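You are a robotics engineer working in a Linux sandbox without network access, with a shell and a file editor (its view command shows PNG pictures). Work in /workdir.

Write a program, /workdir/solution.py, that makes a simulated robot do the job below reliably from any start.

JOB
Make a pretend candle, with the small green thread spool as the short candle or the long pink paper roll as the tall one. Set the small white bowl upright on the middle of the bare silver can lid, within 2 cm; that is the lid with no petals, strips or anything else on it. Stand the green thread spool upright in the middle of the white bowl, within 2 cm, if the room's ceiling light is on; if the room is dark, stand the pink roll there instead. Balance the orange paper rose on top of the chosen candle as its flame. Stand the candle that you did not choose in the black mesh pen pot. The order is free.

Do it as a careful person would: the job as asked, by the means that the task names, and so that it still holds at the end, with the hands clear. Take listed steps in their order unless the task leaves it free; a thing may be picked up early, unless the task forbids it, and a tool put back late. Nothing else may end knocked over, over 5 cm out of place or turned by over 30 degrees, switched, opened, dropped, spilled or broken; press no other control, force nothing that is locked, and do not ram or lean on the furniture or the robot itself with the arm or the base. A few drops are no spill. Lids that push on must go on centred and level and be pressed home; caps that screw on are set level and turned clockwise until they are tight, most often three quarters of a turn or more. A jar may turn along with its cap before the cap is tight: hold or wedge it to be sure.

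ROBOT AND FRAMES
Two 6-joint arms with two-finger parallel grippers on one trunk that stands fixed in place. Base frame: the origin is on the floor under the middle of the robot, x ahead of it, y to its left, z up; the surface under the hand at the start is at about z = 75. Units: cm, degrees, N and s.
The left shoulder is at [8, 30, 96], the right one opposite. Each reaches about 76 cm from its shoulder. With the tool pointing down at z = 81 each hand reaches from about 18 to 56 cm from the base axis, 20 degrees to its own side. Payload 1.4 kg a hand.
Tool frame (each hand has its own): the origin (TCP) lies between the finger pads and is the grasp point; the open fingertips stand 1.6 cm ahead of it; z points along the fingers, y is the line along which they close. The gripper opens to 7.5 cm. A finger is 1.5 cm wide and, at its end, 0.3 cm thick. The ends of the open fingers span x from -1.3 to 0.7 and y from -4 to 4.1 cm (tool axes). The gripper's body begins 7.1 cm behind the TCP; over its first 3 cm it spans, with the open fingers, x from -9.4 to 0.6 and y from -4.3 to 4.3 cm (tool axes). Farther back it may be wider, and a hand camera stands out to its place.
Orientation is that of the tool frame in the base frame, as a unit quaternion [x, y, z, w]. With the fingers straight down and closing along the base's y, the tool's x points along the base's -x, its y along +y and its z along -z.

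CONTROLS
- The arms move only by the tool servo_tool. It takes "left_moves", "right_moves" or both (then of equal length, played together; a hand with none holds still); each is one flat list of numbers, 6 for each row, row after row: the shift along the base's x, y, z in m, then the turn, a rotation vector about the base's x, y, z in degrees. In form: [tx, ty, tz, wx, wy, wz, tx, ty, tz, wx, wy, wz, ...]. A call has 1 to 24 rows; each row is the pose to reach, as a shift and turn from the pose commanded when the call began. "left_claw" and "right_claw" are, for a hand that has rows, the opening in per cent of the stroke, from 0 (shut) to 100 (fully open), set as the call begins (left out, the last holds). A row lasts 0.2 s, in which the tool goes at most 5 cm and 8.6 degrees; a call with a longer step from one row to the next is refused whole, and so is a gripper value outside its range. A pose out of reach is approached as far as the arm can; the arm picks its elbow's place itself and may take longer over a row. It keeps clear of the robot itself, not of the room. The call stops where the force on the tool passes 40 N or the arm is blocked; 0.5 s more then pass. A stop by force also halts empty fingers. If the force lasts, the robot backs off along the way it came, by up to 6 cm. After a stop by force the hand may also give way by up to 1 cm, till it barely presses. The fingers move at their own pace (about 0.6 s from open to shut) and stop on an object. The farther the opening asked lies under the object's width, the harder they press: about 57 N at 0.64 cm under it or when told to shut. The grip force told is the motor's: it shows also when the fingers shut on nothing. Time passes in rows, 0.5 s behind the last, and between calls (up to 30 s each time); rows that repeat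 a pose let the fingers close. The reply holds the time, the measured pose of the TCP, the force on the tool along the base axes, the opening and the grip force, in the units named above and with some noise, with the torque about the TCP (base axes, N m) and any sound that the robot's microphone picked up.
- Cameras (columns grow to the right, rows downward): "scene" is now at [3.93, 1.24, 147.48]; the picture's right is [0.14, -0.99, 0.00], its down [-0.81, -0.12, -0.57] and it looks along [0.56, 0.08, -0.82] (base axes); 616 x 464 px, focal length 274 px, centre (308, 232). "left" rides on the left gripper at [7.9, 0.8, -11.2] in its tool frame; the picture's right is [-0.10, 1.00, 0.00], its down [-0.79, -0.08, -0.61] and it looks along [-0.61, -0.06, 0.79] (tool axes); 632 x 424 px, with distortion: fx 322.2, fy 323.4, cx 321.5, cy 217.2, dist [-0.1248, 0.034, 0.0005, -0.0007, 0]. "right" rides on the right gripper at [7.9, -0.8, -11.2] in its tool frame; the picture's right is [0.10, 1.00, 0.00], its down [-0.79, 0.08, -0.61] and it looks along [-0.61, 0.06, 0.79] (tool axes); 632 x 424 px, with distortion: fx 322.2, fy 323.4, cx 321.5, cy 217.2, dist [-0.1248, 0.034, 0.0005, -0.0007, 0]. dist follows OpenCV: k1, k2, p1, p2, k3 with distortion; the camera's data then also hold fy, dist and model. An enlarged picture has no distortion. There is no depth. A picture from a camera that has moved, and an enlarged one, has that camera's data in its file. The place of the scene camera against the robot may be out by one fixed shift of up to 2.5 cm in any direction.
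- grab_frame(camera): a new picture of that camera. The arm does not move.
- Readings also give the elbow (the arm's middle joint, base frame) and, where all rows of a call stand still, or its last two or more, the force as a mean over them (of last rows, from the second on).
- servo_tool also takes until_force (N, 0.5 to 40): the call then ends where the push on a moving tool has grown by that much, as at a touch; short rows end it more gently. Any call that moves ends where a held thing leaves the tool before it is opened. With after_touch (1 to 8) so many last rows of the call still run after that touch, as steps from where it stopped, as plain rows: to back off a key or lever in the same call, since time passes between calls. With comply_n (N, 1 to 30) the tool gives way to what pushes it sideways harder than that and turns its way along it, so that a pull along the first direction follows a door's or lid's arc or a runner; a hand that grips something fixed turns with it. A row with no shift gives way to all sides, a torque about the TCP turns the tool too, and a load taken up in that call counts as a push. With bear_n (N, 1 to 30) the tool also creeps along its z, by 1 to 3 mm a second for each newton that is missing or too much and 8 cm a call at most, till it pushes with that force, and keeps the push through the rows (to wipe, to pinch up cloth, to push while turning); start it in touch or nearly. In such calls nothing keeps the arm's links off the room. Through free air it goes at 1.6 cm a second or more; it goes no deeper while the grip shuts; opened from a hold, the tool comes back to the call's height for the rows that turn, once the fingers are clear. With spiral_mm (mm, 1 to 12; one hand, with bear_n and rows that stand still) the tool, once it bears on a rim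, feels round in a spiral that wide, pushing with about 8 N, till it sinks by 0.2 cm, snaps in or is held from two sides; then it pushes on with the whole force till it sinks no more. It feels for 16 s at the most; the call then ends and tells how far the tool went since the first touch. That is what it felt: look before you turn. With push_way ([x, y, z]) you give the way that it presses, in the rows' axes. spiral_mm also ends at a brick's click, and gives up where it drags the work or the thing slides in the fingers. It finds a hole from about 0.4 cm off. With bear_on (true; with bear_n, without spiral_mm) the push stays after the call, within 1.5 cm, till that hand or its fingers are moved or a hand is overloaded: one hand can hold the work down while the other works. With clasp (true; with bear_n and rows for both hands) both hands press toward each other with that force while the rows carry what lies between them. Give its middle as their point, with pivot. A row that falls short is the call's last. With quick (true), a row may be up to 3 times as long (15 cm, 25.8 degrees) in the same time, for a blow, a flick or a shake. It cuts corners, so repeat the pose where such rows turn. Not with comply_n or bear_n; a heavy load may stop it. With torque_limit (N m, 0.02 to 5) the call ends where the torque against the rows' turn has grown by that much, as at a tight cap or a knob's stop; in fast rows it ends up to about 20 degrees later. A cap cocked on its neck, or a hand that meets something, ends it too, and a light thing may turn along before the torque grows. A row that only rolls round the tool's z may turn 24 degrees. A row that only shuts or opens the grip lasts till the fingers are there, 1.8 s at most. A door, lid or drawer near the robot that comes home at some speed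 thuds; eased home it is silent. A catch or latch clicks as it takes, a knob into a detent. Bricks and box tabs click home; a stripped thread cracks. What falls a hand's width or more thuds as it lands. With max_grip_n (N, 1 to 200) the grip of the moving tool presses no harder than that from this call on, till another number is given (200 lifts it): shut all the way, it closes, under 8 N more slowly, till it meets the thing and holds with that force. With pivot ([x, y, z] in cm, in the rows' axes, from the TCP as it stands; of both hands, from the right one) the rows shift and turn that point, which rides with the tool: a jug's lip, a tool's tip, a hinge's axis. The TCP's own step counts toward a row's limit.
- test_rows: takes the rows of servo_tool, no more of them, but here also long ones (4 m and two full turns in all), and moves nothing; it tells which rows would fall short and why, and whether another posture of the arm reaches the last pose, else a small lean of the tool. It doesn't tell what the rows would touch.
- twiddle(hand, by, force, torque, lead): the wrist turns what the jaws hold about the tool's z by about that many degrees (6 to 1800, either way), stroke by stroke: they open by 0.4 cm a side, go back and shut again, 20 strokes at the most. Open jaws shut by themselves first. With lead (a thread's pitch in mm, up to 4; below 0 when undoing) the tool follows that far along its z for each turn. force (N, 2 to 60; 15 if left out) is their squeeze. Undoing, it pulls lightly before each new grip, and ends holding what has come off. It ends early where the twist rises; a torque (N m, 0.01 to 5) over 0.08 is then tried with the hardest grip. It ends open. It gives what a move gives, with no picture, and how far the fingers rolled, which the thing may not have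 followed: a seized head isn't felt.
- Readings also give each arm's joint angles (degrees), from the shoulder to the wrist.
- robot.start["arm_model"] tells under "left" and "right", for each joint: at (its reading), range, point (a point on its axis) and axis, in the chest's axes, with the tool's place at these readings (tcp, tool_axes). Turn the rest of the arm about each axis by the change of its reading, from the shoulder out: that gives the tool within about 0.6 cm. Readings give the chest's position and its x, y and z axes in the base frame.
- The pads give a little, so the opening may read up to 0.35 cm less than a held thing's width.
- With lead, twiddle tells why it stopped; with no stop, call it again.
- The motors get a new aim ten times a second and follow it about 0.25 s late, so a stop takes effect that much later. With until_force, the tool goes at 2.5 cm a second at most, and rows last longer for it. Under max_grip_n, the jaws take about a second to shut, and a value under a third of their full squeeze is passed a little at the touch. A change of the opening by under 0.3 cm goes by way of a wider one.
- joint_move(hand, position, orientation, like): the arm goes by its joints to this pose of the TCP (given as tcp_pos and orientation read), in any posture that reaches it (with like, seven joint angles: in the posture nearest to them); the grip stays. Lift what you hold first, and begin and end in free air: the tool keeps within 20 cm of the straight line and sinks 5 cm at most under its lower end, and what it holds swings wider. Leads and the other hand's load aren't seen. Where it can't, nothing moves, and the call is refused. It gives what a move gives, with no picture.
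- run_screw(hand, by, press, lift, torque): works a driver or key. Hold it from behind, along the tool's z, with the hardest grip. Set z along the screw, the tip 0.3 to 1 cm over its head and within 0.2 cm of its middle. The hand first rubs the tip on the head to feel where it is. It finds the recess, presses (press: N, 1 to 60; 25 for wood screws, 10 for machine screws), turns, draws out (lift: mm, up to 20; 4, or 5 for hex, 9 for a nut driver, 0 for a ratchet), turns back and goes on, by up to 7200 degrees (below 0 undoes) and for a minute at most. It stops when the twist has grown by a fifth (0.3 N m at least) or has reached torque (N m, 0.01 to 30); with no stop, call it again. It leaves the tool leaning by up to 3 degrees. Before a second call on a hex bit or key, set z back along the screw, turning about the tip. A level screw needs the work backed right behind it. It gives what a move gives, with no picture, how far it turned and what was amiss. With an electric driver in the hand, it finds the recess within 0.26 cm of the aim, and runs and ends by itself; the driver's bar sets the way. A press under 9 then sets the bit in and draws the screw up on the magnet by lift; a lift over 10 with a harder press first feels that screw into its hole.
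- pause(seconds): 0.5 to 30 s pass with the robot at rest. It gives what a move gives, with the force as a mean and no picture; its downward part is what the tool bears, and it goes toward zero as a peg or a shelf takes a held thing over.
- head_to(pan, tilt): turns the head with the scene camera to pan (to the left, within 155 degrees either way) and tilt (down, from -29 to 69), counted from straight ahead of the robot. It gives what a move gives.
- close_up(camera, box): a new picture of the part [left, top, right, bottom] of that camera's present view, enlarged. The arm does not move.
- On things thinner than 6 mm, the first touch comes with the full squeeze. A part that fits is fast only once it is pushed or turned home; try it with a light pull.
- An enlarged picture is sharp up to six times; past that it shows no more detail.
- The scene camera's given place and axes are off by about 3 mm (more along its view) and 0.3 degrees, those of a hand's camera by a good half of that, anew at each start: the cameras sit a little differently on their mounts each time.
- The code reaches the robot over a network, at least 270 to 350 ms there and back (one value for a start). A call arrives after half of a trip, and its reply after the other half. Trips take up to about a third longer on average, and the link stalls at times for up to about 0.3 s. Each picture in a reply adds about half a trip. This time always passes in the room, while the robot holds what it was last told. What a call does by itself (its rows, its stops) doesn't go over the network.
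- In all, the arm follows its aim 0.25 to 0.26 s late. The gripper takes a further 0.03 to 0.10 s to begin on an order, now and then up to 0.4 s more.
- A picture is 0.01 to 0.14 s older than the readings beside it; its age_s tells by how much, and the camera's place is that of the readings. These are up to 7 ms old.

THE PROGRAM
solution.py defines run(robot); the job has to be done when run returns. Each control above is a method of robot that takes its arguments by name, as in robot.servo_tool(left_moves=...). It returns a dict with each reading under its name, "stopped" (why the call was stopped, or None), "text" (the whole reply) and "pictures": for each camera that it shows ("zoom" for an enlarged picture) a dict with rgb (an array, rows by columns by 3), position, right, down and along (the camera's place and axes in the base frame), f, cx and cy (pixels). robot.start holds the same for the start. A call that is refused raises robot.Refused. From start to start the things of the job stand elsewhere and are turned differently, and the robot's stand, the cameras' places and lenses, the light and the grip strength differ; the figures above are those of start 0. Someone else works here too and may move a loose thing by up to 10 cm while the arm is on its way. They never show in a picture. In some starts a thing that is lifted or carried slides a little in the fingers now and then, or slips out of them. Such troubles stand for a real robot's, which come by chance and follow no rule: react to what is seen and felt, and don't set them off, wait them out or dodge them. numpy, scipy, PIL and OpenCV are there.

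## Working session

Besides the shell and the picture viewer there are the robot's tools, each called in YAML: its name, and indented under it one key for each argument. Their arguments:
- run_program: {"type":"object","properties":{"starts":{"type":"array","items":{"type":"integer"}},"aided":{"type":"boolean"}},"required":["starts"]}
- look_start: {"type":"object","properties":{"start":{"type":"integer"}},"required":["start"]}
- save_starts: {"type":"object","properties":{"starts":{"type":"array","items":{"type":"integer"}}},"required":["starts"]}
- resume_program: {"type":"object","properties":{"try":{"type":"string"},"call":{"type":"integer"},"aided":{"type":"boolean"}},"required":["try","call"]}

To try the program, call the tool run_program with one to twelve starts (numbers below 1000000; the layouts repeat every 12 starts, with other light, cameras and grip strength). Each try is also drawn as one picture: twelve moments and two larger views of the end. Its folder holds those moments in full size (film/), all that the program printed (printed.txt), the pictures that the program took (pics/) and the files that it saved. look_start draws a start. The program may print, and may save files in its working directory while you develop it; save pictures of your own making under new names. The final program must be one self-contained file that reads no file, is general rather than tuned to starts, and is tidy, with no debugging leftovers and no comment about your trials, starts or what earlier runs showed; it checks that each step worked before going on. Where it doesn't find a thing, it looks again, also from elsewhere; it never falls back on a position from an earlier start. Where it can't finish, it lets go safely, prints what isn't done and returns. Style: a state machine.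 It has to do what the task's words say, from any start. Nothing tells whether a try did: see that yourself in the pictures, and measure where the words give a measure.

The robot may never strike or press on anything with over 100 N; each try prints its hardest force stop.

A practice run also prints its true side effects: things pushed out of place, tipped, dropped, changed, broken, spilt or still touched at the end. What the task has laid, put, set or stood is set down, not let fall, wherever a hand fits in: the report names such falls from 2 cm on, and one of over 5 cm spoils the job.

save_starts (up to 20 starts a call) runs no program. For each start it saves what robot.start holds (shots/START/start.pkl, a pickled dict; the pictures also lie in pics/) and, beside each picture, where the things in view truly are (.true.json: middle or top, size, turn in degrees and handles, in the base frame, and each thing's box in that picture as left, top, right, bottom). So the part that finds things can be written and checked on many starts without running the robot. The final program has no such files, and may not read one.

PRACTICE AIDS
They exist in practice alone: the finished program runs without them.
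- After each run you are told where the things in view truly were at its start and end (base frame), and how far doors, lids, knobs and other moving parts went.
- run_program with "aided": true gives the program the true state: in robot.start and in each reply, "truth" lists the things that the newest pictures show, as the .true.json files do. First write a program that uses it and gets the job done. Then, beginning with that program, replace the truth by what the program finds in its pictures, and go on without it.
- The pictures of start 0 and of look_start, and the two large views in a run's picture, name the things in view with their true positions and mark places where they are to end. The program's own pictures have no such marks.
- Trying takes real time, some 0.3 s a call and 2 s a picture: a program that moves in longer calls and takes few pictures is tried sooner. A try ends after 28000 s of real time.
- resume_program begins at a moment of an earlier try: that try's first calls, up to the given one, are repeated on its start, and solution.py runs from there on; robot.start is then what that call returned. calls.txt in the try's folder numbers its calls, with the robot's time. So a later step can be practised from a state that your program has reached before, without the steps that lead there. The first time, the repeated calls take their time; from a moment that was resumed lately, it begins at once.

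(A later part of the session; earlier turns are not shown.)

```bash
cd /workdir; cat src/e_job.py
```

```text
# ---------------------------------------------------------------- the job

NEAR_ENOUGH = 1.5       # how far from the middle of its holder a thing counts as placed
MOST_TRIES = 8          # grasps for one step of the job
MOST_SETBACKS = 3       # troubles with one thing in the fingers before it is put aside
MOST_TROUBLES = 25
HEAD_TILT = 60
TILES = ((-54, 12), (-12, 54))      # spans of y that are enlarged to survey the table


class State(Enum):
    SURVEY = auto()
    INSPECT = auto()
    SEARCH = auto()
    DECIDE = auto()
    APPROACH = auto()
    GRASP = auto()
    CARRY = auto()
    AIM = auto()
    SET_DOWN = auto()
    RELEASE = auto()
    RECOVER = auto()
    LET_GO = auto()
    FINISH = auto()


class Job:
    """What is known of the table, and one method for each state, which returns the next."""

    def __init__(self, robot):
        self.robot = robot
        self.arms = [Arm(robot, 'left'), Arm(robot, 'right')]
        picture = robot.start['pictures']['scene']
        dark = picture['rgb'].mean() < DARK
        candle, spare = ('roll', 'spool') if dark else ('spool', 'roll')
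        print(f"The room is {'dark' if dark else 'lit'}, so the {candle} is the candle.")
        self.holders = {'bowl': 'lid', candle: 'bowl', 'rose': candle, spare: 'pot'}
        self.world = {}                 # the things that are not in a hand, by name
        self.doubted = set()            # things that a close look did not bear out
        self.head_error = None
        self.overview = View(picture, STILL)
        self.clutter = clutter_map(self.overview, [])
        self.plan = self.place = None
        self.tries = Counter()
        self.troubles = self.setbacks = 0

    # What is known

    @property
    def planner(self):
        return Planner(self.arms, list(self.world.values()), self.overview, self.clutter)

    @property
    def arm(self):
        return self.plan.arm

    def everything(self):
        return [*self.world.values(), *(arm.held for arm in self.arms if arm.hold)]

    def missing(self):
        return [name for name in SHAPES if all(thing.name != name for thing in self.everything())]

    def is_placed(self, name):
        thing, holder = self.world.get(name), self.world.get(self.holders.get(name))
        if thing is None or holder is None:
            return False
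        offset, step = apart(thing.foot, holder.seat), abs(thing.foot[2] - holder.seat[2])
        if holder.name == 'pot':
            return offset < holder.shape.radius and step < 2 and thing.tilt < 40
        return offset < NEAR_ENOUGH and step < 1 and thing.tilt < 15

    def is_firm(self, name):
        """Whether the thing is where it is to stay, so that another can go on or in it."""
        if name not in self.holders:
            return name in self.world
        return self.is_placed(name) and self.is_firm(self.holders[name])

    def is_covered(self, name):
        """Whether the thing is known to be under another or deep in the pot."""
        if name == 'spool' and self.holders[name] == 'pot':
            return self.is_placed(name)
        return name != 'pot' and any(self.is_placed(top) for top, holder in self.holders.items() if holder == name)

    def is_unclear(self, name):
        """Whether the head camera alone cannot tell how the thing lies."""
        if name in self.doubted or name not in self.world:
            return True
        thing = self.world[name]
        touching = any(other.name not in (name, 'lid') and thing.rests_on(other) for other in self.world.values())
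        return touching and not self.is_placed(name)

    # Looking

    def view(self, picture, correction):
        return View(picture, correction, [(arm.pose, arm.opening) for arm in self.arms])

    def head_view(self, pan):
        self.robot.head_to(pan=pan, tilt=HEAD_TILT)
        return self.view(self.robot.grab_frame(camera='scene')['pictures']['scene'], self.head_error or STILL)

    def zoom(self, points, overview):
        pixels = overview.project(points)
        box = np.clip([pixels.min(axis=0), pixels.max(axis=0)], 0, overview.size).astype(int)
        picture = self.robot.close_up(camera='scene', box=box.ravel().tolist())['pictures']['zoom']
        return self.view(picture, self.head_error or STILL)

    def zoom_on(self, things, room=7):
        points = np.concatenate([thing.points() for thing in things])
        around = np.array(list(product((-room, room), (-room, room), (0,))))
        return self.zoom((points[:, None] + around).reshape(-1, 3), self.overview)

    def tiles(self, overview, spans=TILES):
        return [self.zoom(np.array(list(product((20, 70), span, (TABLE,)))), overview) for span in spans]

    def update(self, views, names):
        """Search the views for the things named; return those that were not found."""
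        lost = []
        for name in names:
            thing = find(views, name, self.world)
            if thing is None:
                lost.append(name)
            else:
                self.world[name] = thing
        return lost

    def look(self, arm):
        """Tie the hand to the surveyed things with its camera, and return the view."""
        picture = self.robot.grab_frame(camera=arm.side)['pictures'][arm.side]

        def view():
            return self.view(picture, arm.pose @ arm.read.inverse())

        known = [other.known_error for other in self.arms if other.known_error]
        if arm.known_error:
            expected, spread, reach = arm.known_error, (0.4, 0.4, 0.25, 1.2, 1.2, 1.2), 2.0
        elif known:
            expected, spread, reach = STILL.shifted(known[0].p), (0.8, 0.8, 0.4, 2, 2, 2), 3.5
        else:
            expected, spread, reach = STILL, (2, 2, 0.6, 2, 2, 2), 5.0
        landmarks = [thing for thing in self.world.values() if thing.shape.outlines]
        while True:
            arm.error = expected
            for within in (reach, 0.8):
                arm.correct(register([view()], landmarks, self.everything(), arm.pose.p, spread, within).inverse())
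            seen = view()
            shares = [support([seen], thing, self.everything()) for thing in landmarks]
            worst = min((share for share in shares if share is not None), default=1)
            if worst > 0.4:
                break
            del landmarks[shares.index(worst)]
        places = [thing.middle for thing, share in zip(landmarks, shares) if share]
        if any(apart(a, b) > 8 for a, b in product(places, places)):
            arm.known_error = arm.error
        return seen

    def confirm(self, view, name):
        """Refit a thing in a close view: True if it is there, False if not, None if it is hidden."""
        thing, share = refit([view], self.world[name], self.everything())
        if share is None:
            return None
        if share > 0.5:
            self.world[name] = thing
        return share > 0.5

    def check_grip(self):
        if not self.arm.is_holding():
            raise Trouble(f'the {self.arm.hold.name} is not in the fingers')

    def check_load(self, view):
        """Measure how the thing sits in the fingers, also if it has slid."""
        arm = self.arm
        self.check_grip()
        held = arm.held
        for freedom in (1, 1, 4, 1):
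            spread = freedom * np.array(IN_HAND[held.name])
            held, share = refit([view], held, self.everything(), spread, 0.5 + 0.5 * freedom, arm.pose.R)
            if share is None:
                return
            if share > 0.7:
                break
        if share > 0.5:
            arm.hold = held.moved(arm.pose.inverse())
        elif self.plan.holder:
            raise Trouble(f'the {held.name} sits awry in the fingers')

    def check_pot(self):
        """Find the pot and the thing over it with the head camera; return whether the pot was seen."""
        arm = self.arm
        view = self.zoom_on([self.world['pot'], arm.held])
        if self.update([view], ['pot']):
            return False
        held, share = refit([view], arm.held, self.everything(), (0.7, 0.7, 0.3, 3, 3, 3), 2.0)
        if share is not None and share > 0.5:
            arm.hold = held.moved(arm.pose.inverse())
        return True

    # Moving

    def travel(self, arm, goal):
        for leg in self.planner.route(arm, goal):
            arm.follow(leg)
            arm.go(leg[-1], 0.9)
            if arm.hold:
                self.check_grip()

    def park(self, arm, place=(27, 44, 101)):
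        side = 1 if arm.side == 'left' else -1
        goal = Pose(np.multiply(place, (1, side, 1)) + arm.error.p, pointing(25 * side, 15))
        if norm(goal.p - arm.pose.p) > 3:
            self.travel(arm, goal)

    def follow_holder(self):
        """Move the goal to where its holder was last seen; return how far that is."""
        before = self.plan.goal
        if self.plan.holder:
            shift = (self.world[self.plan.holder].seat - before.foot) * (1, 1, 0)
            self.plan.goal = before.moved(STILL.shifted(shift))
        return apart(before.foot, self.plan.goal.foot)

    def aimed(self):
        """The hand pose that puts the held thing at its goal."""
        self.place = delivering(self.place, self.arm.hold.moved(self.place), self.plan.goal)
        return self.place

    # The states

    def survey(self):
        """Take the hands out of sight and find every thing with the head camera."""
        for arm in self.arms:
            self.park(arm)
        self.overview = self.head_view(pan=0)
        views = self.tiles(self.overview)
        if self.head_error is None:
            self.update(views, ('bowl', 'roll'))
            self.head_error = STILL.shifted(-height_error(views, self.everything()) * UP)
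            self.world.clear()
            for view in (self.overview, *views):
                view.camera = self.head_error @ view.camera
        elif self.plan and self.plan.thing.name in self.world:
            views.insert(0, self.zoom_on([self.world[self.plan.thing.name]]))
        for name in ('pot', 'bowl', 'lid', 'rose', 'spool', 'roll'):
            under_rose = name == self.holders['rose'] and self.is_placed('rose')
            if not under_rose and self.update(views, [name]) and not self.is_covered(name):
                self.world.pop(name, None)
        self.clutter = clutter_map(self.overview, self.everything())
        return State.INSPECT

    def inspect(self):
        """Look at things that may be leaning on others with a hand camera as well."""
        names = [name for name in self.holders if self.is_unclear(name)]
        self.doubted.clear()
        tiles = self.tiles(self.overview) if names else []
        for name in names:
            glimpses = [Thing(name, view.at_height(pixels.mean(axis=0), TABLE + 2), UP)
                        for view in tiles for pixels in patches(view, name)]
            glimpse = self.world.get(name) or next(iter(glimpses), None)
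            arm, pose = self.planner.lookout(glimpse) if glimpse else (None, None)
            if arm is None:
                continue
            print(f'Taking a closer look at the {name}.')
            head = self.zoom_on([glimpse], 12 if name == 'roll' else 7)
            arm.set_fingers(STROKE)
            self.travel(arm, pose)
            surveyed = self.world.pop(name, None)
            thing = triangulate(head, self.look(arm), name, self.world) or surveyed
            if thing:
                self.world[name] = thing
            self.park(arm)
        return State.SEARCH if self.missing() else State.DECIDE

    def search(self):
        """Look for missing things with the head turned, then with the hand cameras."""
        print('Looking again for:', ', '.join(self.missing()))
        for arm, side in zip(self.arms, (1, -1)):
            if self.missing():
                self.park(arm, (20, 58, 106))
                spans = [(side * y - 20, side * y + 20) for y in (10, 45)]
                self.update(self.tiles(self.head_view(pan=25 * side), spans), self.missing())
        self.overview = self.head_view(pan=0)
        for arm, side in zip(self.arms, (1, -1)):
            for y in (28, 8):
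                if self.missing():
                    self.travel(arm, Pose(np.array([44, side * y, 104]), pointing(-15 * side, 10)))
                    self.update([self.look(arm)], self.missing())
            self.park(arm)
        return State.DECIDE

    def decide(self):
        """Plan the first step of the job that is open and can be done."""
        if self.troubles >= MOST_TROUBLES:
            return State.FINISH
        for name, holder in self.holders.items():
            due = name in self.world and not self.is_placed(name) and self.is_firm(holder)
            if due and self.tries[name] < MOST_TRIES:
                plan = self.planner.step(self.world[name], self.world[holder])
                if plan:
                    self.plan, self.setbacks = plan, 0
                    self.tries[name] += 1
                    return State.APPROACH
        return State.FINISH

    def approach(self):
        """Come to the thing from above and line the open fingers up with it."""
        arm, plan = self.arm, self.plan
        name = plan.thing.name
        target = f'the {plan.holder}' if plan.holder else 'a free spot'
        print(f'Moving the {name} to {target} with the {arm.side} hand.')
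        arm.set_fingers(plan.opening)
        self.travel(arm, plan.pick.shifted(HOVER * plan.pick.way_back()))
        if 'pot' in self.world:
            before = self.world['pot']
            self.update([self.zoom_on([before], 12)], ['pot'])
            if apart(before.foot, self.world['pot'].foot) > 2:
                raise Trouble('the pot is not where it was')
        for distance in (3.0, 1.5):
            if not self.confirm(self.look(arm), name) or apart(plan.thing.middle, self.world[name].middle) > 0.8:
                raise Trouble(f'the {name} is not where it was')
            plan.pick = plan.thing.motion_to(self.world[name]) @ plan.pick
            plan.thing = self.world[name]
            arm.go(plan.pick.shifted(distance * plan.pick.way_back()), 0.3)
        return State.GRASP

    def grasp(self):
        arm, plan = self.arm, self.plan
        name = plan.thing.name
        arm.go(plan.pick, 0.25)
        arm.set_fingers(0, GRIPS[name].force)
        arm.hold = self.world.pop(name).moved(arm.pose.inverse())
        self.check_grip()
        arm.go(arm.pose.shifted(headroom(plan.thing, self.world.values()) * UP), 0.7)
        self.check_load(self.look(arm))
        return State.CARRY

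    def carry(self):
        arm = self.arm
        self.follow_holder()
        _, self.place, held = self.planner.placing(arm, arm.pose, arm.held, self.plan.goal)
        if self.place is None:
            raise Trouble(f'there is no way to set the {held.name} down')
        arm.hold = held.moved(arm.pose.inverse())
        self.travel(arm, self.place.shifted(headroom(self.plan.goal, self.world.values()) * UP))
        return State.AIM

    def aim(self):
        """Measure the held thing and its holder, and bring the one over the other."""
        arm, holder = self.arm, self.plan.holder
        height = headroom(self.plan.goal, self.world.values()) - 1.5 if holder == 'pot' else 2.0
        for _ in range(2):
            if holder == 'pot':
                there = self.check_pot()
            else:
                view = self.look(arm)
                self.check_load(view)
                there = holder is None or self.confirm(view, holder) is not False
            if not there or self.follow_holder() > 2.5:
                raise Trouble(f'the {holder} is not where it was')
            over = self.aimed()
            arm.go(Pose(np.append(over.p[:2], arm.pose.p[2]), over.R), 0.7)
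            arm.go(over.shifted(height * UP), 0.4)
        self.check_grip()
        return State.SET_DOWN

    def set_down(self):
        plan = self.plan
        if plan.holder == 'pot' and plan.thing.name == 'roll':
            if not self.arm.lower(self.place, 2.2, 2.5):
                raise Trouble('the floor of the pot was not felt')
        else:
            self.arm.lower(self.place, 0.5 if plan.holder else 1.0, 0.05)
        self.check_grip()
        return State.RELEASE

    def release(self):
        """Open, draw back, and see whether the thing has stayed."""
        arm, plan = self.arm, self.plan
        name = arm.hold.name
        foot = np.append(arm.held.foot[:2], (self.world[plan.holder].seat if plan.holder else plan.goal.foot)[2])
        arm.set_fingers(min(arm.opening + 2.4, GRIPS[name].opening))
        self.world[name], arm.hold = Thing(name, foot, plan.goal.axis), None
        arm.go(arm.pose.shifted(HOVER * arm.pose.way_back()), 1.0, 1.0)
        if plan.holder != 'pot' and self.confirm(self.look(arm), name) is False:
            self.doubted.add(name)
        return State.SURVEY

    def recover(self):
        """Go on with what is still in the fingers, or get the hands into free air and start afresh."""
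        for arm in self.arms:
            if arm.hold:
                grip = GRIPS[arm.hold.name]
                arm.set_fingers(0, grip.force)
                if arm.is_holding():
                    return self.retry()
                arm.hold = None
                arm.set_fingers(grip.opening)
            if arm.pose.p[2] < TABLE + 10:
                arm.go(arm.pose.shifted(4 * arm.pose.way_back()), 1.0)
        if self.plan:
            self.doubted.add(self.plan.thing.name)
        return State.SURVEY

    def retry(self):
        """Lift the held thing, look round, and head for its holder again or else for a free spot."""
        arm, plan = self.arm, self.plan
        self.setbacks += 1
        if self.setbacks > 2 * MOST_SETBACKS or self.troubles >= MOST_TROUBLES:
            return State.LET_GO
        if apart(arm.held.foot, plan.goal.foot) < 4:
            rise = plan.goal.foot[2] + headroom(plan.goal, self.world.values()) - arm.held.foot[2]
            arm.go(arm.pose.shifted(max(rise, 0) * UP), 0.7)
        views = self.tiles(self.overview)
        self.update(views, [name for name in self.world if name == 'pot'])
        lost = self.update([*views, self.look(arm)], [name for name in self.world if name != 'pot'])
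        if plan.holder and plan.holder not in lost and self.is_firm(plan.holder) and self.setbacks < MOST_SETBACKS:
            return State.CARRY
        planner = self.planner
        for spot in planner.free_spots(plan.thing):
            if planner.placing(arm, arm.pose, arm.held, spot)[1]:
                plan.holder, plan.goal = None, spot
                return State.CARRY
        return State.LET_GO

    def let_go(self):
        """Lower the held thing right where it is until it meets something."""
        arm, plan = self.arm, self.plan
        with suppress(Trouble):
            arm.lower(arm.pose.shifted((TABLE - arm.held.bottom) * UP), 5.0, 0.5)
        plan.holder, plan.goal = None, arm.held
        return State.RELEASE

    def report(self):
        left = [name for name in self.holders if not self.is_placed(name)]
        for name in left:
            print(f'Not done: the {name} is not on or in the {self.holders[name]}.')
        if not left:
            print('The candle is made and the spare one stands in the pen pot.')


def run(robot):
    job = Job(robot)
    handlers = {State.SURVEY: job.survey, State.INSPECT: job.inspect, State.SEARCH: job.search,
                State.DECIDE: job.decide, State.APPROACH: job.approach, State.GRASP: job.grasp,
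                State.CARRY: job.carry, State.AIM: job.aim, State.SET_DOWN: job.set_down,
                State.RELEASE: job.release, State.RECOVER: job.recover, State.LET_GO: job.let_go}
    state = State.SURVEY
    while state is not State.FINISH:
        try:
            state = handlers[state]()
        except (Trouble, robot.Refused) as trouble:
            print(f'Trouble while in {state.name}: {trouble}')
            job.troubles += 1
            state = State.RECOVER if job.troubles < MOST_TROUBLES + 5 else State.FINISH
    job.report()
```

```bash
cd /workdir; cat src/a_geometry.py src/b_vision.py
```

```text
"""Build a pretend candle on the bare can lid and stand the spare candle in the pen pot.

The head camera surveys the table, and the hand cameras tie each hand to what was surveyed.
A state machine then moves one thing at a time and checks the result with a new survey.
Lengths are in cm and angles in degrees.
"""
from collections import Counter
from contextlib import suppress
from dataclasses import dataclass
from enum import Enum, auto
from itertools import product

import cv2
import numpy as np
from scipy import ndimage
from scipy.spatial.transform import Rotation, Slerp

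TABLE = 75.0
TABLE_EDGE = 24.0
X, Y, UP = np.eye(3)
FINGERS_DOWN = np.diag([-1.0, 1.0, -1.0])


# ---------------------------------------------------------------- geometry

def norm(v):
    return np.linalg.norm(v, axis=-1)


def unit(v):
    return v / np.maximum(norm(v), 1e-9)[..., None]


def turn(vector):
    return Rotation.from_rotvec(np.array(vector, float), degrees=True).as_matrix()


def turn_vector(matrix):
    return Rotation.from_matrix(matrix).as_rotvec(degrees=True)


def angle_between(a, b):
    return np.degrees(np.arccos(np.clip(np.sum(a * b, axis=-1), -1, 1)))


def across(axis):
    """A unit vector at right angles to axis, level where that is possible."""
    return unit(np.cross(UP if abs(axis[2]) < 0.9 else X, axis))


def swing(a, b):
    """The shortest turn that takes the direction a to b."""
    hinge = np.cross(a, b)
    return turn((unit(hinge) if norm(hinge) > 1e-6 else across(a)) * angle_between(a, b))


def apart(a, b):
    """Level distance between two points."""
    return norm((a - b)[..., :2])


def heading(angle):
    return turn(UP * angle) @ X


@dataclass
class Pose:
    """A place p and an orientation R, or a stack of them."""
    p: np.ndarray
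    R: np.ndarray

    @staticmethod
    def about(pivot, shift, rotation):
        R = turn(rotation)
        return Pose(pivot + shift - R @ pivot, R)

    def __getitem__(self, index):
        return Pose(self.p[index], self.R[index])

    def __matmul__(self, other):
        return Pose(self.p + (self.R @ other.p[..., None])[..., 0], self.R @ other.R)

    def inverse(self):
        return Pose(-self.R.T @ self.p, self.R.T)

    def shifted(self, shift):
        return Pose(self.p + shift, self.R)

    def apply(self, points):
        return points @ np.swapaxes(self.R, -1, -2) + self.p[..., None, :]

    def way_back(self):
        """The direction in which an open hand comes to a thing and leaves it."""
        return unit(UP - self.R[..., 2])


def join(*paths):
    return Pose(np.concatenate([path.p for path in paths]),
                np.concatenate([path.R for path in paths]))


def line(start, end):
    rotation = turn_vector(end.R @ start.R.T)
    count = 2 + int(max(norm(end.p - start.p) / 1.5, norm(rotation) / 5))
    share = np.linspace(0, 1, count)[:, None]
    return Pose(start.p + share * (end.p - start.p), turn(share * rotation) @ start.R)


def pointing(yaw, tilt, lean=0):
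    """Fingers down, then tilted forward, leant to the left and turned about the vertical."""
    return turn(UP * yaw) @ turn(X * lean) @ turn(Y * -tilt) @ FINGERS_DOWN


STILL = Pose(np.zeros(3), np.eye(3))


# ---------------------------------------------------------------- the things and the hand

@dataclass(frozen=True)
class Shape:
    """A body of revolution, measured up its axis from the middle of its foot."""
    radius: float
    height: float
    solids: tuple          # rings of material: inner radius, outer radius, from, to
    outlines: tuple = ()   # tint, (radius, height) at both ends, lowest height that shows well
    roughness: float = 0.04
    floor: float = 0.0     # height at which another thing stands in or on it


SHAPES = {
    'lid': Shape(4.75, 0.2, ((0, 4.75, 0, 0.2),),
                 (('bright', (4.68, 0.03), (4.68, 0.12), 0),), floor=0.15),
    'bowl': Shape(4.95, 3.7, ((0, 2.9, 0, 0.7), (2.7, 4.1, 0.6, 1.4), (4.0, 4.6, 1.3, 2.6),
                              (4.3, 4.95, 2.6, 3.7)),
                  (('bright', (4.3, 1.3), (4.98, 3.55), 3.5),), floor=0.7),
    'spool': Shape(1.4, 4.3, ((0, 1.4, 0, 0.35), (0, 1.2, 0.35, 3.95), (0, 1.4, 3.95, 4.3)),
                   (('green', (1.22, 0.8), (1.27, 3.5), 0), ('bright', (1.38, 3.9), (1.38, 4.2), 0),
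                    ('bright', (1.38, 0.05), (1.38, 0.35), 0)), floor=4.3),
    'rose': Shape(2.6, 2.4, ((0, 2.4, 0, 2.3),),
                  (('orange', (2.15, 0), (2.55, 2.0), 0),), roughness=0.2),
    'roll': Shape(1.1, 20.4, ((0, 1.1, 0, 20.4),),
                  (('pink', (1.12, 0), (1.12, 20.4), 0),), floor=20.4),
    'pot': Shape(4.0, 9.8, ((0, 4.0, 0, 0.4), (3.7, 4.0, 0, 9.8)), floor=0.4),
}


@dataclass
class Thing:
    name: str
    foot: np.ndarray
    axis: np.ndarray

    @staticmethod
    def centred(name, middle, axis):
        return Thing(name, middle - axis * SHAPES[name].height / 2, axis)

    @property
    def shape(self):
        return SHAPES[self.name]

    @property
    def middle(self):
        return self.foot + self.axis * self.shape.height / 2

    @property
    def seat(self):
        """Where the foot of another thing comes to rest in or on this one."""
        return self.foot + self.axis * self.shape.floor

    @property
    def tilt(self):
        return angle_between(self.axis, UP)

    @property
    def bottom(self):
        return self.points()[:, 2].min()

    @property
    def lying(self):
        return self.name in ('spool', 'roll') and self.tilt > 45

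    def moved(self, pose):
        return Thing(self.name, pose.p + pose.R @ self.foot, pose.R @ self.axis)

    def motion_to(self, other):
        R = swing(self.axis, other.axis)
        return Pose(other.foot - R @ self.foot, R)

    def flipped(self):
        return Thing.centred(self.name, self.middle, -self.axis)

    def spokes(self, angles):
        first = across(self.axis)
        return np.outer(np.cos(angles), first) + np.outer(np.sin(angles), np.cross(self.axis, first))

    def ring(self, radius, height, count=24):
        angles = np.linspace(0, 2 * np.pi, count, endpoint=False)
        return self.foot + height * self.axis + radius * self.spokes(angles)

    def points(self):
        return np.concatenate([self.ring(radius, height, 4 + int(4 * radius))
                               for _, radius, low, high in self.shape.solids
                               for height in np.linspace(low, high, 2 + int((high - low) / 2))])

    def distance(self, points):
        """Distance of points from the thing's material, below zero inside it."""
        offset = points - self.foot
        h = offset @ self.axis
        r = np.sqrt(np.maximum(np.sum(offset * offset, axis=-1) - h * h, 0))
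        nearest = np.inf
        for inner, outer, low, high in self.shape.solids:
            dr = np.maximum(r - outer, inner - r) if inner else r - outer
            dh = np.maximum(h - high, low - h)
            gap = np.hypot(np.maximum(dr, 0), np.maximum(dh, 0)) + np.minimum(np.maximum(dr, dh), 0)
            nearest = np.minimum(nearest, gap)
        return nearest

    def gap(self, other):
        return min(self.distance(other.points()).min(), other.distance(self.points()).min())

    def rests_on(self, other):
        return self.bottom > other.bottom + 0.3 and self.gap(other) < 0.6

    def outline(self, eye, lower, upper, lowest):
        """Points and outward normals on the outline that a cone of the thing shows to eye."""
        (r0, h0), (r1, h1) = lower, upper
        offset = eye - self.foot
        eye_height = offset @ self.axis
        eye_radius = norm(offset - eye_height * self.axis)
        first = across(self.axis)
        facing = np.arctan2(offset @ np.cross(self.axis, first), offset @ first)
        limit = (r0 + (r1 - r0) / (h1 - h0) * (eye_height - h0)) / max(eye_radius, 1e-6)
        angles = np.linspace(0, 2 * np.pi, 24 + 8 * int(r1), endpoint=False)
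        wall_seen = np.cos(angles - facing) > limit
        points, tangents = [], []
        for radius, height, end_seen in ((r0, h0, eye_height < h0), (r1, h1, eye_height > h1)):
            if height >= lowest:
                spokes = self.spokes(angles[wall_seen != end_seen])
                points.append(self.foot + height * self.axis + radius * spokes)
                tangents.append(np.cross(self.axis, spokes))
        if abs(limit) < 1 and h0 >= lowest and h1 - h0 > 1:
            share = np.linspace(0.1, 0.9, 5 + int(1.2 * (h1 - h0)))[:, None]
            for spoke in self.spokes(facing + np.array([-1, 1]) * np.arccos(limit)):
                rise = (h1 - h0) * self.axis + (r1 - r0) * spoke
                points.append(self.foot + h0 * self.axis + r0 * spoke + share * rise)
                tangents.append(np.tile(rise, (len(share), 1)))
        points, tangents = np.concatenate(points), np.concatenate(tangents)
        normals = unit(np.cross(tangents, points - eye))
        outward = points - self.foot - (h0 + h1) / 2 * self.axis
        return points, normals * np.sign(np.sum(normals * outward, axis=1))[:, None]


# Cross sections of a finger in tool axes: z, smallest x, thickness.
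FINGER = ((1.6, -1.3, 0.3), (0.8, -1.9, 0.4), (0, -2.6, 0.6), (-1, -3.5, 0.9), (-2, -4.5, 1.4),
          (-3, -6.0, 2.0), (-4, -8.0, 2.6), (-5, -9.8, 2.9), (-7.1, -9.8, 2.9))
FINGER_EDGE = 0.7
# Body, wrist, camera bracket and camera as boxes in tool axes: lowest and highest corner.
HAND_BOXES = (((-9.4, -4.5, -10.1), (0.6, 4.5, -7.1)), ((-7.6, -3.3, -25), (-1.1, 3.3, -10.1)),
              ((-1.1, -1.5, -13), (7, 1.5, -11)), ((6.2, -2.8, -14), (10.4, 2.8, -9.8)))
LENS = np.array([7.9, 0.0, -11.2])


def hand_boxes(opening):
    boxes = list(HAND_BOXES)
    for (front, _, _), (z, back, thickness) in zip(FINGER, FINGER[1:]):
        for near in (opening / 2, -opening / 2 - thickness):
            boxes.append(((back, near, z), (FINGER_EDGE, near + thickness, front)))
    return np.array(boxes)


def corners(boxes):
    return np.array([corner for low, high in boxes for corner in product(*zip(low, high))])


def fingertip_drop(R):
    """How far the lowest fingertip corner lies below the TCP."""
    z, back, _ = FINGER[0]
    return max(-(R @ (x, 0, z))[2] for x in (back, FINGER_EDGE))


def hand_gap(poses, opening, points):
    """For each pose, how near the hand comes to any of the points."""
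    local = ((points - poses.p[:, None]) @ poses.R).astype(np.float32)
    nearest = np.full(len(local), np.inf)
    for low, high in hand_boxes(opening).astype(np.float32):
        outside = local - np.clip(local, low, high)
        nearest = np.minimum(nearest, np.einsum('npi,npi->np', outside, outside).min(axis=1))
    return np.sqrt(nearest)


def hand_hides(pose, opening, eye, points, margin):
    """Which points the hand at pose hides from eye."""
    into_tool = pose.inverse()
    eye, points = into_tool.apply(eye[None])[0], into_tool.apply(points)
    boxes = hand_boxes(opening)
    if norm(eye - LENS) < 3:
        boxes = np.delete(boxes, (2, 3), axis=0)
    walls = boxes + np.array([-margin, margin])[:, None]
    crossings = (walls - eye)[None] / (points - eye + 1e-9)[:, None, None]
    enter, leave = crossings.min(axis=2).max(axis=2), crossings.max(axis=2).min(axis=2)
    return np.any((enter < leave) & (enter < 1) & (leave > 0), axis=1)


# ---------------------------------------------------------------- pictures

EDGE_STEP = {'bright': 0.06, 'pink': 0.1, 'orange': 0.1, 'green': 0.05}
BLOOM = {'bright': 0.25, 'pink': 0.6, 'orange': 0.1, 'green': 0.0}     # pixels by which a tint spreads
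DARK = 45       # mean grey value of a picture of an unlit room, at most


class View:
    """A picture with its camera, and the hands (pose, opening) that may be in it."""

    def __init__(self, picture, correction, hands=()):
        self.rgb = picture['rgb'].astype(np.float32)
        self.rgb *= max(1, DARK / (self.rgb.mean() + 1))
        self.size = np.array(self.rgb.shape[1::-1])
        axes = np.array([picture['right'], picture['down'], picture['along']]).T
        self.camera = correction @ Pose(np.array(picture['position']), axes)
        self.focal = np.array([picture['f'], picture.get('fy', picture['f'])])
        self.centre = np.array([picture['cx'], picture['cy']]) - 0.5
        self.distortion = picture.get('dist', (0, 0))[:2]
        self.hands = hands
        self.tints = {}

    @property
    def eye(self):
        return self.camera.p

    def depth(self, points):
        return (points - self.eye) @ self.camera.R[:, 2]

    def scale(self, point):
        """Pixels per cm at a point."""
        return self.focal[0] / max(self.depth(point), 5.0)

    def bend(self, flat):
        r2 = np.sum(flat * flat, axis=-1, keepdims=True)
        return 1 + r2 * (self.distortion[0] + r2 * self.distortion[1])

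    def project(self, points):
        local = (points - self.eye) @ self.camera.R
        flat = local[..., :2] / np.maximum(local[..., 2:], 1.0)
        return self.centre + self.focal * flat * self.bend(flat)

    def at_height(self, pixels, z):
        """Where pixels lie, if they lie at the height z."""
        flat = bent = (pixels - self.centre) / self.focal
        for _ in range(4):
            flat = bent / self.bend(flat)
        rays = flat @ self.camera.R[:, :2].T + self.camera.R[:, 2]
        return self.eye + rays * (z - self.eye[2]) / np.minimum(rays[..., 2:], -0.05)

    def shows(self, points, border=4):
        pixels = self.project(points)
        return np.all((pixels > border) & (pixels < self.size - border), axis=-1) & (self.depth(points) > 3)

    def tint(self, name):
        """How bright, pink, orange or green each pixel is, on a scale of about 0 to 1."""
        if not self.tints:
            r, g, b = cv2.split(cv2.GaussianBlur(self.rgb, (0, 0), 0.7))
            level = np.maximum(np.maximum(r, g), b) + 25
            tints = {'bright': np.minimum(g, (r + b) / 2) / 255,
                     'pink': np.minimum(r - g, 2 * b - 1.4 * g) / level,
                     'orange': np.minimum(np.minimum(r - b, 3 * (g - b)), 2 * (r - g)) / level,
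                     'green': (g - np.maximum(r, b)) / level,
                     'colourful': (level - 25 - np.minimum(np.minimum(r, g), b)) / level}
            self.tints = {key: np.maximum(value, 0) for key, value in tints.items()}
        return self.tints[name]


def sample(image, pixels):
    grid = np.atleast_2d(pixels[..., 0]).astype(np.float32), np.atleast_2d(pixels[..., 1]).astype(np.float32)
    values = cv2.remap(image, *grid, cv2.INTER_LINEAR, borderMode=cv2.BORDER_REPLICATE)
    return values.reshape(pixels.shape[:-1])


class Contour:
    """The part of a thing's outline that a view should show."""

    def __init__(self, view, thing, others):
        self.view, self.thing = view, thing
        self.scale = view.scale(thing.middle)
        parts = [thing.outline(view.eye, *outline[1:]) for outline in thing.shape.outlines]
        points, normals = (np.concatenate(column) for column in zip(*parts))
< truncated lines 386-428 >
..., 0.25)
        steps = self.steps(self.normals[:, None] * span[:, None], 1.0)
        best = np.argmax(steps * (1 - 0.3 * (span / span[-1]) ** 2), axis=1)
        found = (steps[np.arange(len(best)), best] > 1) & (best > 0) & (best < len(span) - 1)
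        return span[best], found

    def support(self):
        offsets, found = self.edges(2.5 * self.noise + 1)
        close = found & (np.abs(offsets) < 0.3 + 1.5 * self.noise)
        return max(close.mean(), close[self.part == 0].mean())


def support(views, thing, others):
    """The share of the thing's outline that the views bear out, or None if too little is in view."""
    contours = [Contour(view, thing, others) for view in views]
    shares = [contour.support() for contour in contours if contour.usable]
    return float(np.mean(shares)) if shares else None


def register(views, things, others, pivot, spread, reach, axes=np.eye(3)):
    """The rigid motion of things that fits their outlines to the views.

    spread is the expected size of the three shifts and the three turns about pivot, along axes;
    reach is how far the outlines may be off, in cm.
    """
    weight = np.diag(1 / np.square(spread))
    state = np.zeros(6)
    for stage in range(5):
        motion = Pose.about(pivot, axes @ state[:3], axes @ state[3:])
        moved = [thing.moved(motion) for thing in things]
        fixed = [other for other in others if all(other.name != thing.name for thing in things)]
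        rows = []
        for view, thing in product(views, moved):
            contour = Contour(view, thing, moved + fixed)
            if not contour.usable:
                continue
            slack = max(contour.noise, reach * contour.scale * (0.1, 0.1, 0.04, 0, 0)[stage])
            offsets, found = (contour.slide(max(reach * contour.scale, 4)) if stage == 0
                              else contour.edges(2.5 * slack + 1))
            arms = contour.points - pivot - axes @ state[:3]
            moves = [*axes.T, *(np.radians(np.cross(axis, arms)) for axis in axes.T)]
            slopes = [np.sum((view.project(contour.points + 0.01 * move) - contour.pixels)
                             * contour.normals, axis=1) / 0.01 for move in moves]
            share = min(1.0, 12 / len(offsets))
            rows.append(np.column_stack([*slopes, offsets, np.full(len(offsets), slack), found * share]))
        if not rows:
            break
        table = np.concatenate(rows)
        slopes, (offsets, slack, share) = table[:, :6], table[:, 6:].T
        change = np.zeros(6)
        for widen in (8, 4, 2, 1, 1, 1):
            trust = share / (slack ** 2 + ((offsets - slopes @ change) / widen) ** 2)
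            change = np.linalg.solve(slopes.T * trust @ slopes + weight,
                                     slopes.T * trust @ offsets - weight @ state)
        state += change
    return Pose.about(pivot, axes @ state[:3], axes @ state[3:])


# How freely a thing is fitted: shifts along and turns about the base axes.
RESTING = (3, 3, 0.01, 0.01, 0.01, 20)
LOOSE = (1.5, 1.5, 0.7, 12, 12, 12)
STANDING = (1.5, 1.5, 0.01, 5, 5, 5)
# The same for a thing in the fingers, along and about the tool's axes.
IN_HAND = {'bowl': (0.6, 0.3, 0.5, 5, 8, 5), 'spool': (0.5, 0.3, 0.5, 3, 8, 3),
           'rose': (0.3, 0.3, 0.2, 1, 2, 1), 'roll': (0.5, 0.3, 0.05, 1, 1.5, 2)}
SURE = 0.55
BLUR_GAIN = 0.4     # blur makes things look this much nearer to the head camera


def refit(views, thing, others, spread=RESTING, reach=1.0, axes=np.eye(3)):
    """The thing as the views show it, and the support for that. A fit that loses support is dropped."""
    fitted = thing.moved(register(views, [thing], others, thing.middle, spread, reach, axes))
    before, after = support(views, thing, others), support(views, fitted, others)
    return (thing, before) if (before or 0) > (after or 0) + 0.1 else (fitted, after)


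# ---------------------------------------------------------------- finding things

CELL = 0.25
GRID = np.stack(np.meshgrid(np.arange(16, 70, CELL), np.arange(-62, 62, CELL), indexing='ij'), axis=-1)


def grid_at(z):
    return np.dstack([GRID, np.full(GRID.shape[:2], z)])


def ring_mean(image, radius):
    """The mean of a map of the table round a circle about each cell."""
    span = np.arange(-int(radius / CELL) - 2, int(radius / CELL) + 3)
    kernel = np.maximum(1 - np.abs(np.hypot(*np.meshgrid(span, span)) - radius / CELL), 0)
    return cv2.filter2D(image, -1, (kernel / kernel.sum()).astype(np.float32))


def peaks(score, least, count):
    cells = np.argwhere((score == ndimage.maximum_filter(score, 17)) & (score > least))
    return sorted(map(tuple, cells), key=lambda cell: -score[cell])[:count]


def table_level(view):
    return float(np.median(view.tint('bright')))


def find_pot(view):
    """The pen pot and its score: two thin dark rings, one over the other, on a dark foot."""
    shape = SHAPES['pot']
    bright = view.tint('bright')
    size = 2 * int(0.55 * view.scale(view.at_height(view.size / 2, TABLE))) + 1
    closed = cv2.morphologyEx(bright, cv2.MORPH_CLOSE, cv2.getStructuringElement(cv2.MORPH_ELLIPSE, (size, size)))
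    lines = np.minimum((closed - bright) / (closed + 0.02), 0.35)
    scores = []
    for height, radius in ((shape.height - 0.5, 3.85), (0.3, 3.7)):
        grid = grid_at(TABLE + height)
        flat = sample(lines, view.project(grid)) * view.shows(grid).astype(np.float32)
        scores.append(ring_mean(flat, radius) - ring_mean(flat, radius + 0.9))
    foot = ring_mean(sample(bright, view.project(grid)), 2.5)
    score = np.minimum(*scores) + (scores[0] + scores[1]) / 2
    score[(foot > 1.3 * table_level(view)) | ~view.shows(grid, 30)] = 0
    cell = np.unravel_index(score.argmax(), score.shape)
    return Thing('pot', grid_at(TABLE)[cell], UP), float(score[cell])


def looks_like(view, thing):
    """Tell the smooth white bowl from the ridged lid, and both from anything coloured."""
    bright = view.tint('bright')
    height = thing.shape.height
    rings = np.array([view.project(thing.ring(radius, height, 36)) for radius in np.arange(3.0, 4.35, 0.15)])
    values = sample(bright, rings)
    ridges = np.median(np.abs(np.diff(values, 2, axis=0)).mean(axis=0) / (values.mean(axis=0) + 0.01))
    if np.median(values) < 1.3 * table_level(view):
        return False
    if thing.name == 'bowl':
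        return ridges < 0.025 and np.median(sample(view.tint('colourful'), rings)) < 0.22
    face = np.array([view.project(thing.ring(radius, height, 36)) for radius in (0.5, 1.5, 2.5, 3.5)])
    return ridges >= 0.025 and np.mean(sample(view.tint('colourful'), face) > 0.35) < 0.04


def discs(view, name):
    """The bright discs of the size of the bowl or the lid, as such things standing on the table."""
    shape = SHAPES[name]
    flat = np.log(sample(view.tint('bright'), view.project(grid_at(TABLE + shape.height))) + 0.05)
    score = ring_mean(flat, shape.radius - 0.6) - ring_mean(flat, shape.radius + 0.6)
    score[~view.shows(grid_at(TABLE + shape.height), 30)] = 0
    return [Thing(name, grid_at(TABLE)[cell], UP) for cell in peaks(score, 0.25, 3)]


# Tint, its least strength, and the smallest and largest area in square cm.
PATCHES = {'roll': ('pink', 0.22, 6, 70), 'rose': ('orange', 0.3, 7, 45), 'spool': ('green', 0.12, 0.4, 13)}


def patches(view, name):
    """The pixels of each patch that has the thing's colour and about its size."""
    if name not in PATCHES:
        return [view.project(disc.points()) for disc in discs(view, name)]
    tint, level, smallest, largest = PATCHES[name]
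    labels, _ = ndimage.label(view.tint(tint) > level, np.ones((3, 3)))
    sizes = np.bincount(labels.ravel())
    found = []
    for label in 1 + np.argsort(-sizes[1:])[:12]:
        pixels = np.argwhere(labels == label)[:, ::-1].astype(float)
        place = view.at_height(pixels.mean(axis=0), TABLE + 2)
        if smallest < len(pixels) / view.scale(place) ** 2 < largest and place[0] < GRID[-1, 0, 0]:
            found.append(pixels)
    return found


def ends(points):
    """The two ends of a long, thin cloud of points."""
    middle = points.mean(axis=0)
    axis = np.linalg.svd(points - middle, full_matrices=False)[2][0]
    return middle + np.outer(np.percentile((points - middle) @ axis, (1, 99)), axis)


def roll_between(a, b):
    return Thing.centred('roll', (a + b) / 2, unit(b - a) * (1 if b[2] >= a[2] else -1))


HOLDERS = {'lid': (), 'bowl': ('lid',), 'spool': ('lid', 'bowl', 'pot'),
           'roll': ('bowl', 'pot'), 'rose': ('lid', 'bowl', 'spool', 'roll')}


def resting(view, name, pixel, axis, world):
    """The ways in which the thing can rest on something with its middle at pixel."""
    shape = SHAPES[name]
    rise = shape.height / 2 if abs(axis[2]) > 0.5 else shape.radius
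    holders = [world[holder] for holder in HOLDERS[name] if holder in world]
    ways = [Thing.centred(name, view.at_height(pixel, TABLE + rise), axis)]
    for holder in holders:
        middle = view.at_height(pixel, holder.seat[2] + rise)
        if holder.tilt < 20 and apart(middle, holder.seat) < max(holder.shape.radius - 1, 2.0):
            ways = ways[holder.name == 'lid':] + [Thing.centred(name, middle, axis)]
    return [way for way in ways if all(way.gap(holder) > -0.25 for holder in holders)]


def standing_rolls(view, pixels, world):
    """The ways in which a pink patch can be the roll standing in the bowl or the pot."""
    shape = SHAPES['roll']
    ways = []
    for holder in (world[holder] for holder in HOLDERS['roll'] if holder in world):
        along = unit(view.project(holder.seat + 10 * UP) - view.project(holder.seat))
        reach = pixels @ along
        tip = pixels[reach > reach.max() - 1.5 * shape.radius * view.scale(holder.seat)].mean(axis=0)
        for lean in (0, 15, 27):
            top = view.at_height(tip, holder.seat[2] + shape.height * np.cos(np.radians(lean)))
            side = unit((top - holder.seat) * (1, 1, 0))
            axis = UP * np.cos(np.radians(lean)) + side * np.sin(np.radians(lean))
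            roll = Thing('roll', top - axis * shape.height, axis)
            if apart(roll.foot, holder.seat) < 4:
                ways.append(roll)
    return ways


def guesses(view, name, world):
    """The level or upright poses in which the view may be showing the thing."""
    if name in ('bowl', 'lid'):
        for disc in discs(view, name):
            yield from resting(view, name, view.project(disc.middle), UP, world)
        return
    for pixels in patches(view, name):
        if name == 'roll':
            yield roll_between(*ends(view.at_height(pixels, TABLE + SHAPES[name].radius)))
            yield from standing_rolls(view, pixels, world)
        else:
            for axis in (UP, *map(heading, range(0, 180, 30))) if name == 'spool' else (UP,):
                yield from resting(view, name, pixels.mean(axis=0), axis, world)


def slanting_guesses(head, hand, name):
    """The poses in which two views may be showing a thing that leans on another."""
    heights = TABLE + np.arange(1, 12, 0.25)
    for pixels in patches(head, name):
        if name == 'roll':
            rays = [[head.at_height(end, z) for z in heights[::2]] for end in ends(pixels)]
            yield roll_between(*max(product(*rays), key=lambda pair: (
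                sample(hand.tint('pink'), hand.project(np.linspace(*pair))).mean()
                - 0.05 * abs(norm(pair[0] - pair[1]) - SHAPES[name].height))))
            continue
        ray = np.array([head.at_height(pixels.mean(axis=0), z) for z in heights])
        for other in patches(hand, name):
            misses = norm(hand.project(ray) - other.mean(axis=0)) / hand.scale(ray[0])
            if misses.min() < 2:
                for tilt, yaw in product((25, 60), range(0, 360, 45)):
                    yield Thing.centred(name, ray[misses.argmin()], turn(heading(yaw) * tilt) @ UP)


def settle(views, guess, others):
    """Fit a guess to the views, keeping it on what it rests on."""
    standing = guess.name == 'roll' and not guess.lying
    return refit(views, guess, others, STANDING if standing else RESTING, 1.5)


def find(views, name, world):
    """Search the views one by one for a thing; None if none of them shows it for sure."""
    if name == 'pot':
        pot, score = max(map(find_pot, views), key=lambda result: result[1])
        return pot if score > 0.15 else None
    best, best_share = None, SURE
    others = list(world.values())
    for view in views:
        for guess in [*(other for other in others if other.name == name), *guesses(view, name, world)]:
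            thing, share = settle([view], guess, others)
            if share is None or share <= best_share or not view.shows(thing.points(), 2).all():
                continue
            covered = name == 'lid' and 'bowl' in world and apart(thing.foot, world['bowl'].foot) < 7
            if name in PATCHES or covered or looks_like(view, thing):
                best, best_share = thing, share
    return best


def triangulate(head, hand, name, world):
    """Find a thing in whatever pose it has, from two views taken from different sides."""
    others = list(world.values())
    best, best_score = None, SURE
    level = [(*settle([head, hand], guess, others), 0.12) for guess in guesses(head, name, world)]
    slanting = [(*refit([head, hand], guess, others, LOOSE, 1.0), 0) for guess in slanting_guesses(head, hand, name)]
    for thing, share, bonus in level + slanting:
        possible = thing.bottom > TABLE - 1 and all(thing.gap(other) > -0.8 for other in others)
        if share is not None and share + bonus > best_score and possible:
            best, best_score = thing, share + bonus
    return best


def height_error(views, things):
    """How much too high the views' camera is taken to be, judged by how large things look."""
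    errors = []
    for thing in things:
        for view in views:
            if view.shows(thing.points()).all():
                fitted, _ = refit([view], thing, things, (5, 5, 5, 0.01, 0.01, 20))
                errors.append(fitted.middle[2] - thing.middle[2] - BLUR_GAIN)
    return float(np.clip(np.mean(errors), -2.5, 2.5)) if errors else 0.0


def clutter_map(view, things):
    """The pixels of a view that show something other than bare table and the job's things."""
    patch = view.project(grid_at(TABLE)[48:160:4, 120:-120:4])
    level = np.median(sample(view.tint('bright'), patch))
    mask = ((view.tint('bright') > 1.65 * level) | (view.tint('colourful') > 0.3)).astype(np.uint8)
    pixels = np.stack(np.meshgrid(*map(np.arange, view.size)), axis=-1)
    mask[view.at_height(pixels, TABLE)[..., 0] < TABLE_EDGE + 4] = 0
    for thing in things:
        hull = cv2.convexHull(view.project(thing.points()).astype(np.int32))
        cv2.fillConvexPoly(mask, hull, 0)
        cv2.polylines(mask, [hull], True, 0, 7)
    return cv2.GaussianBlur(cv2.dilate(mask, np.ones((9, 9))).astype(np.float32), (0, 0), 3)
```

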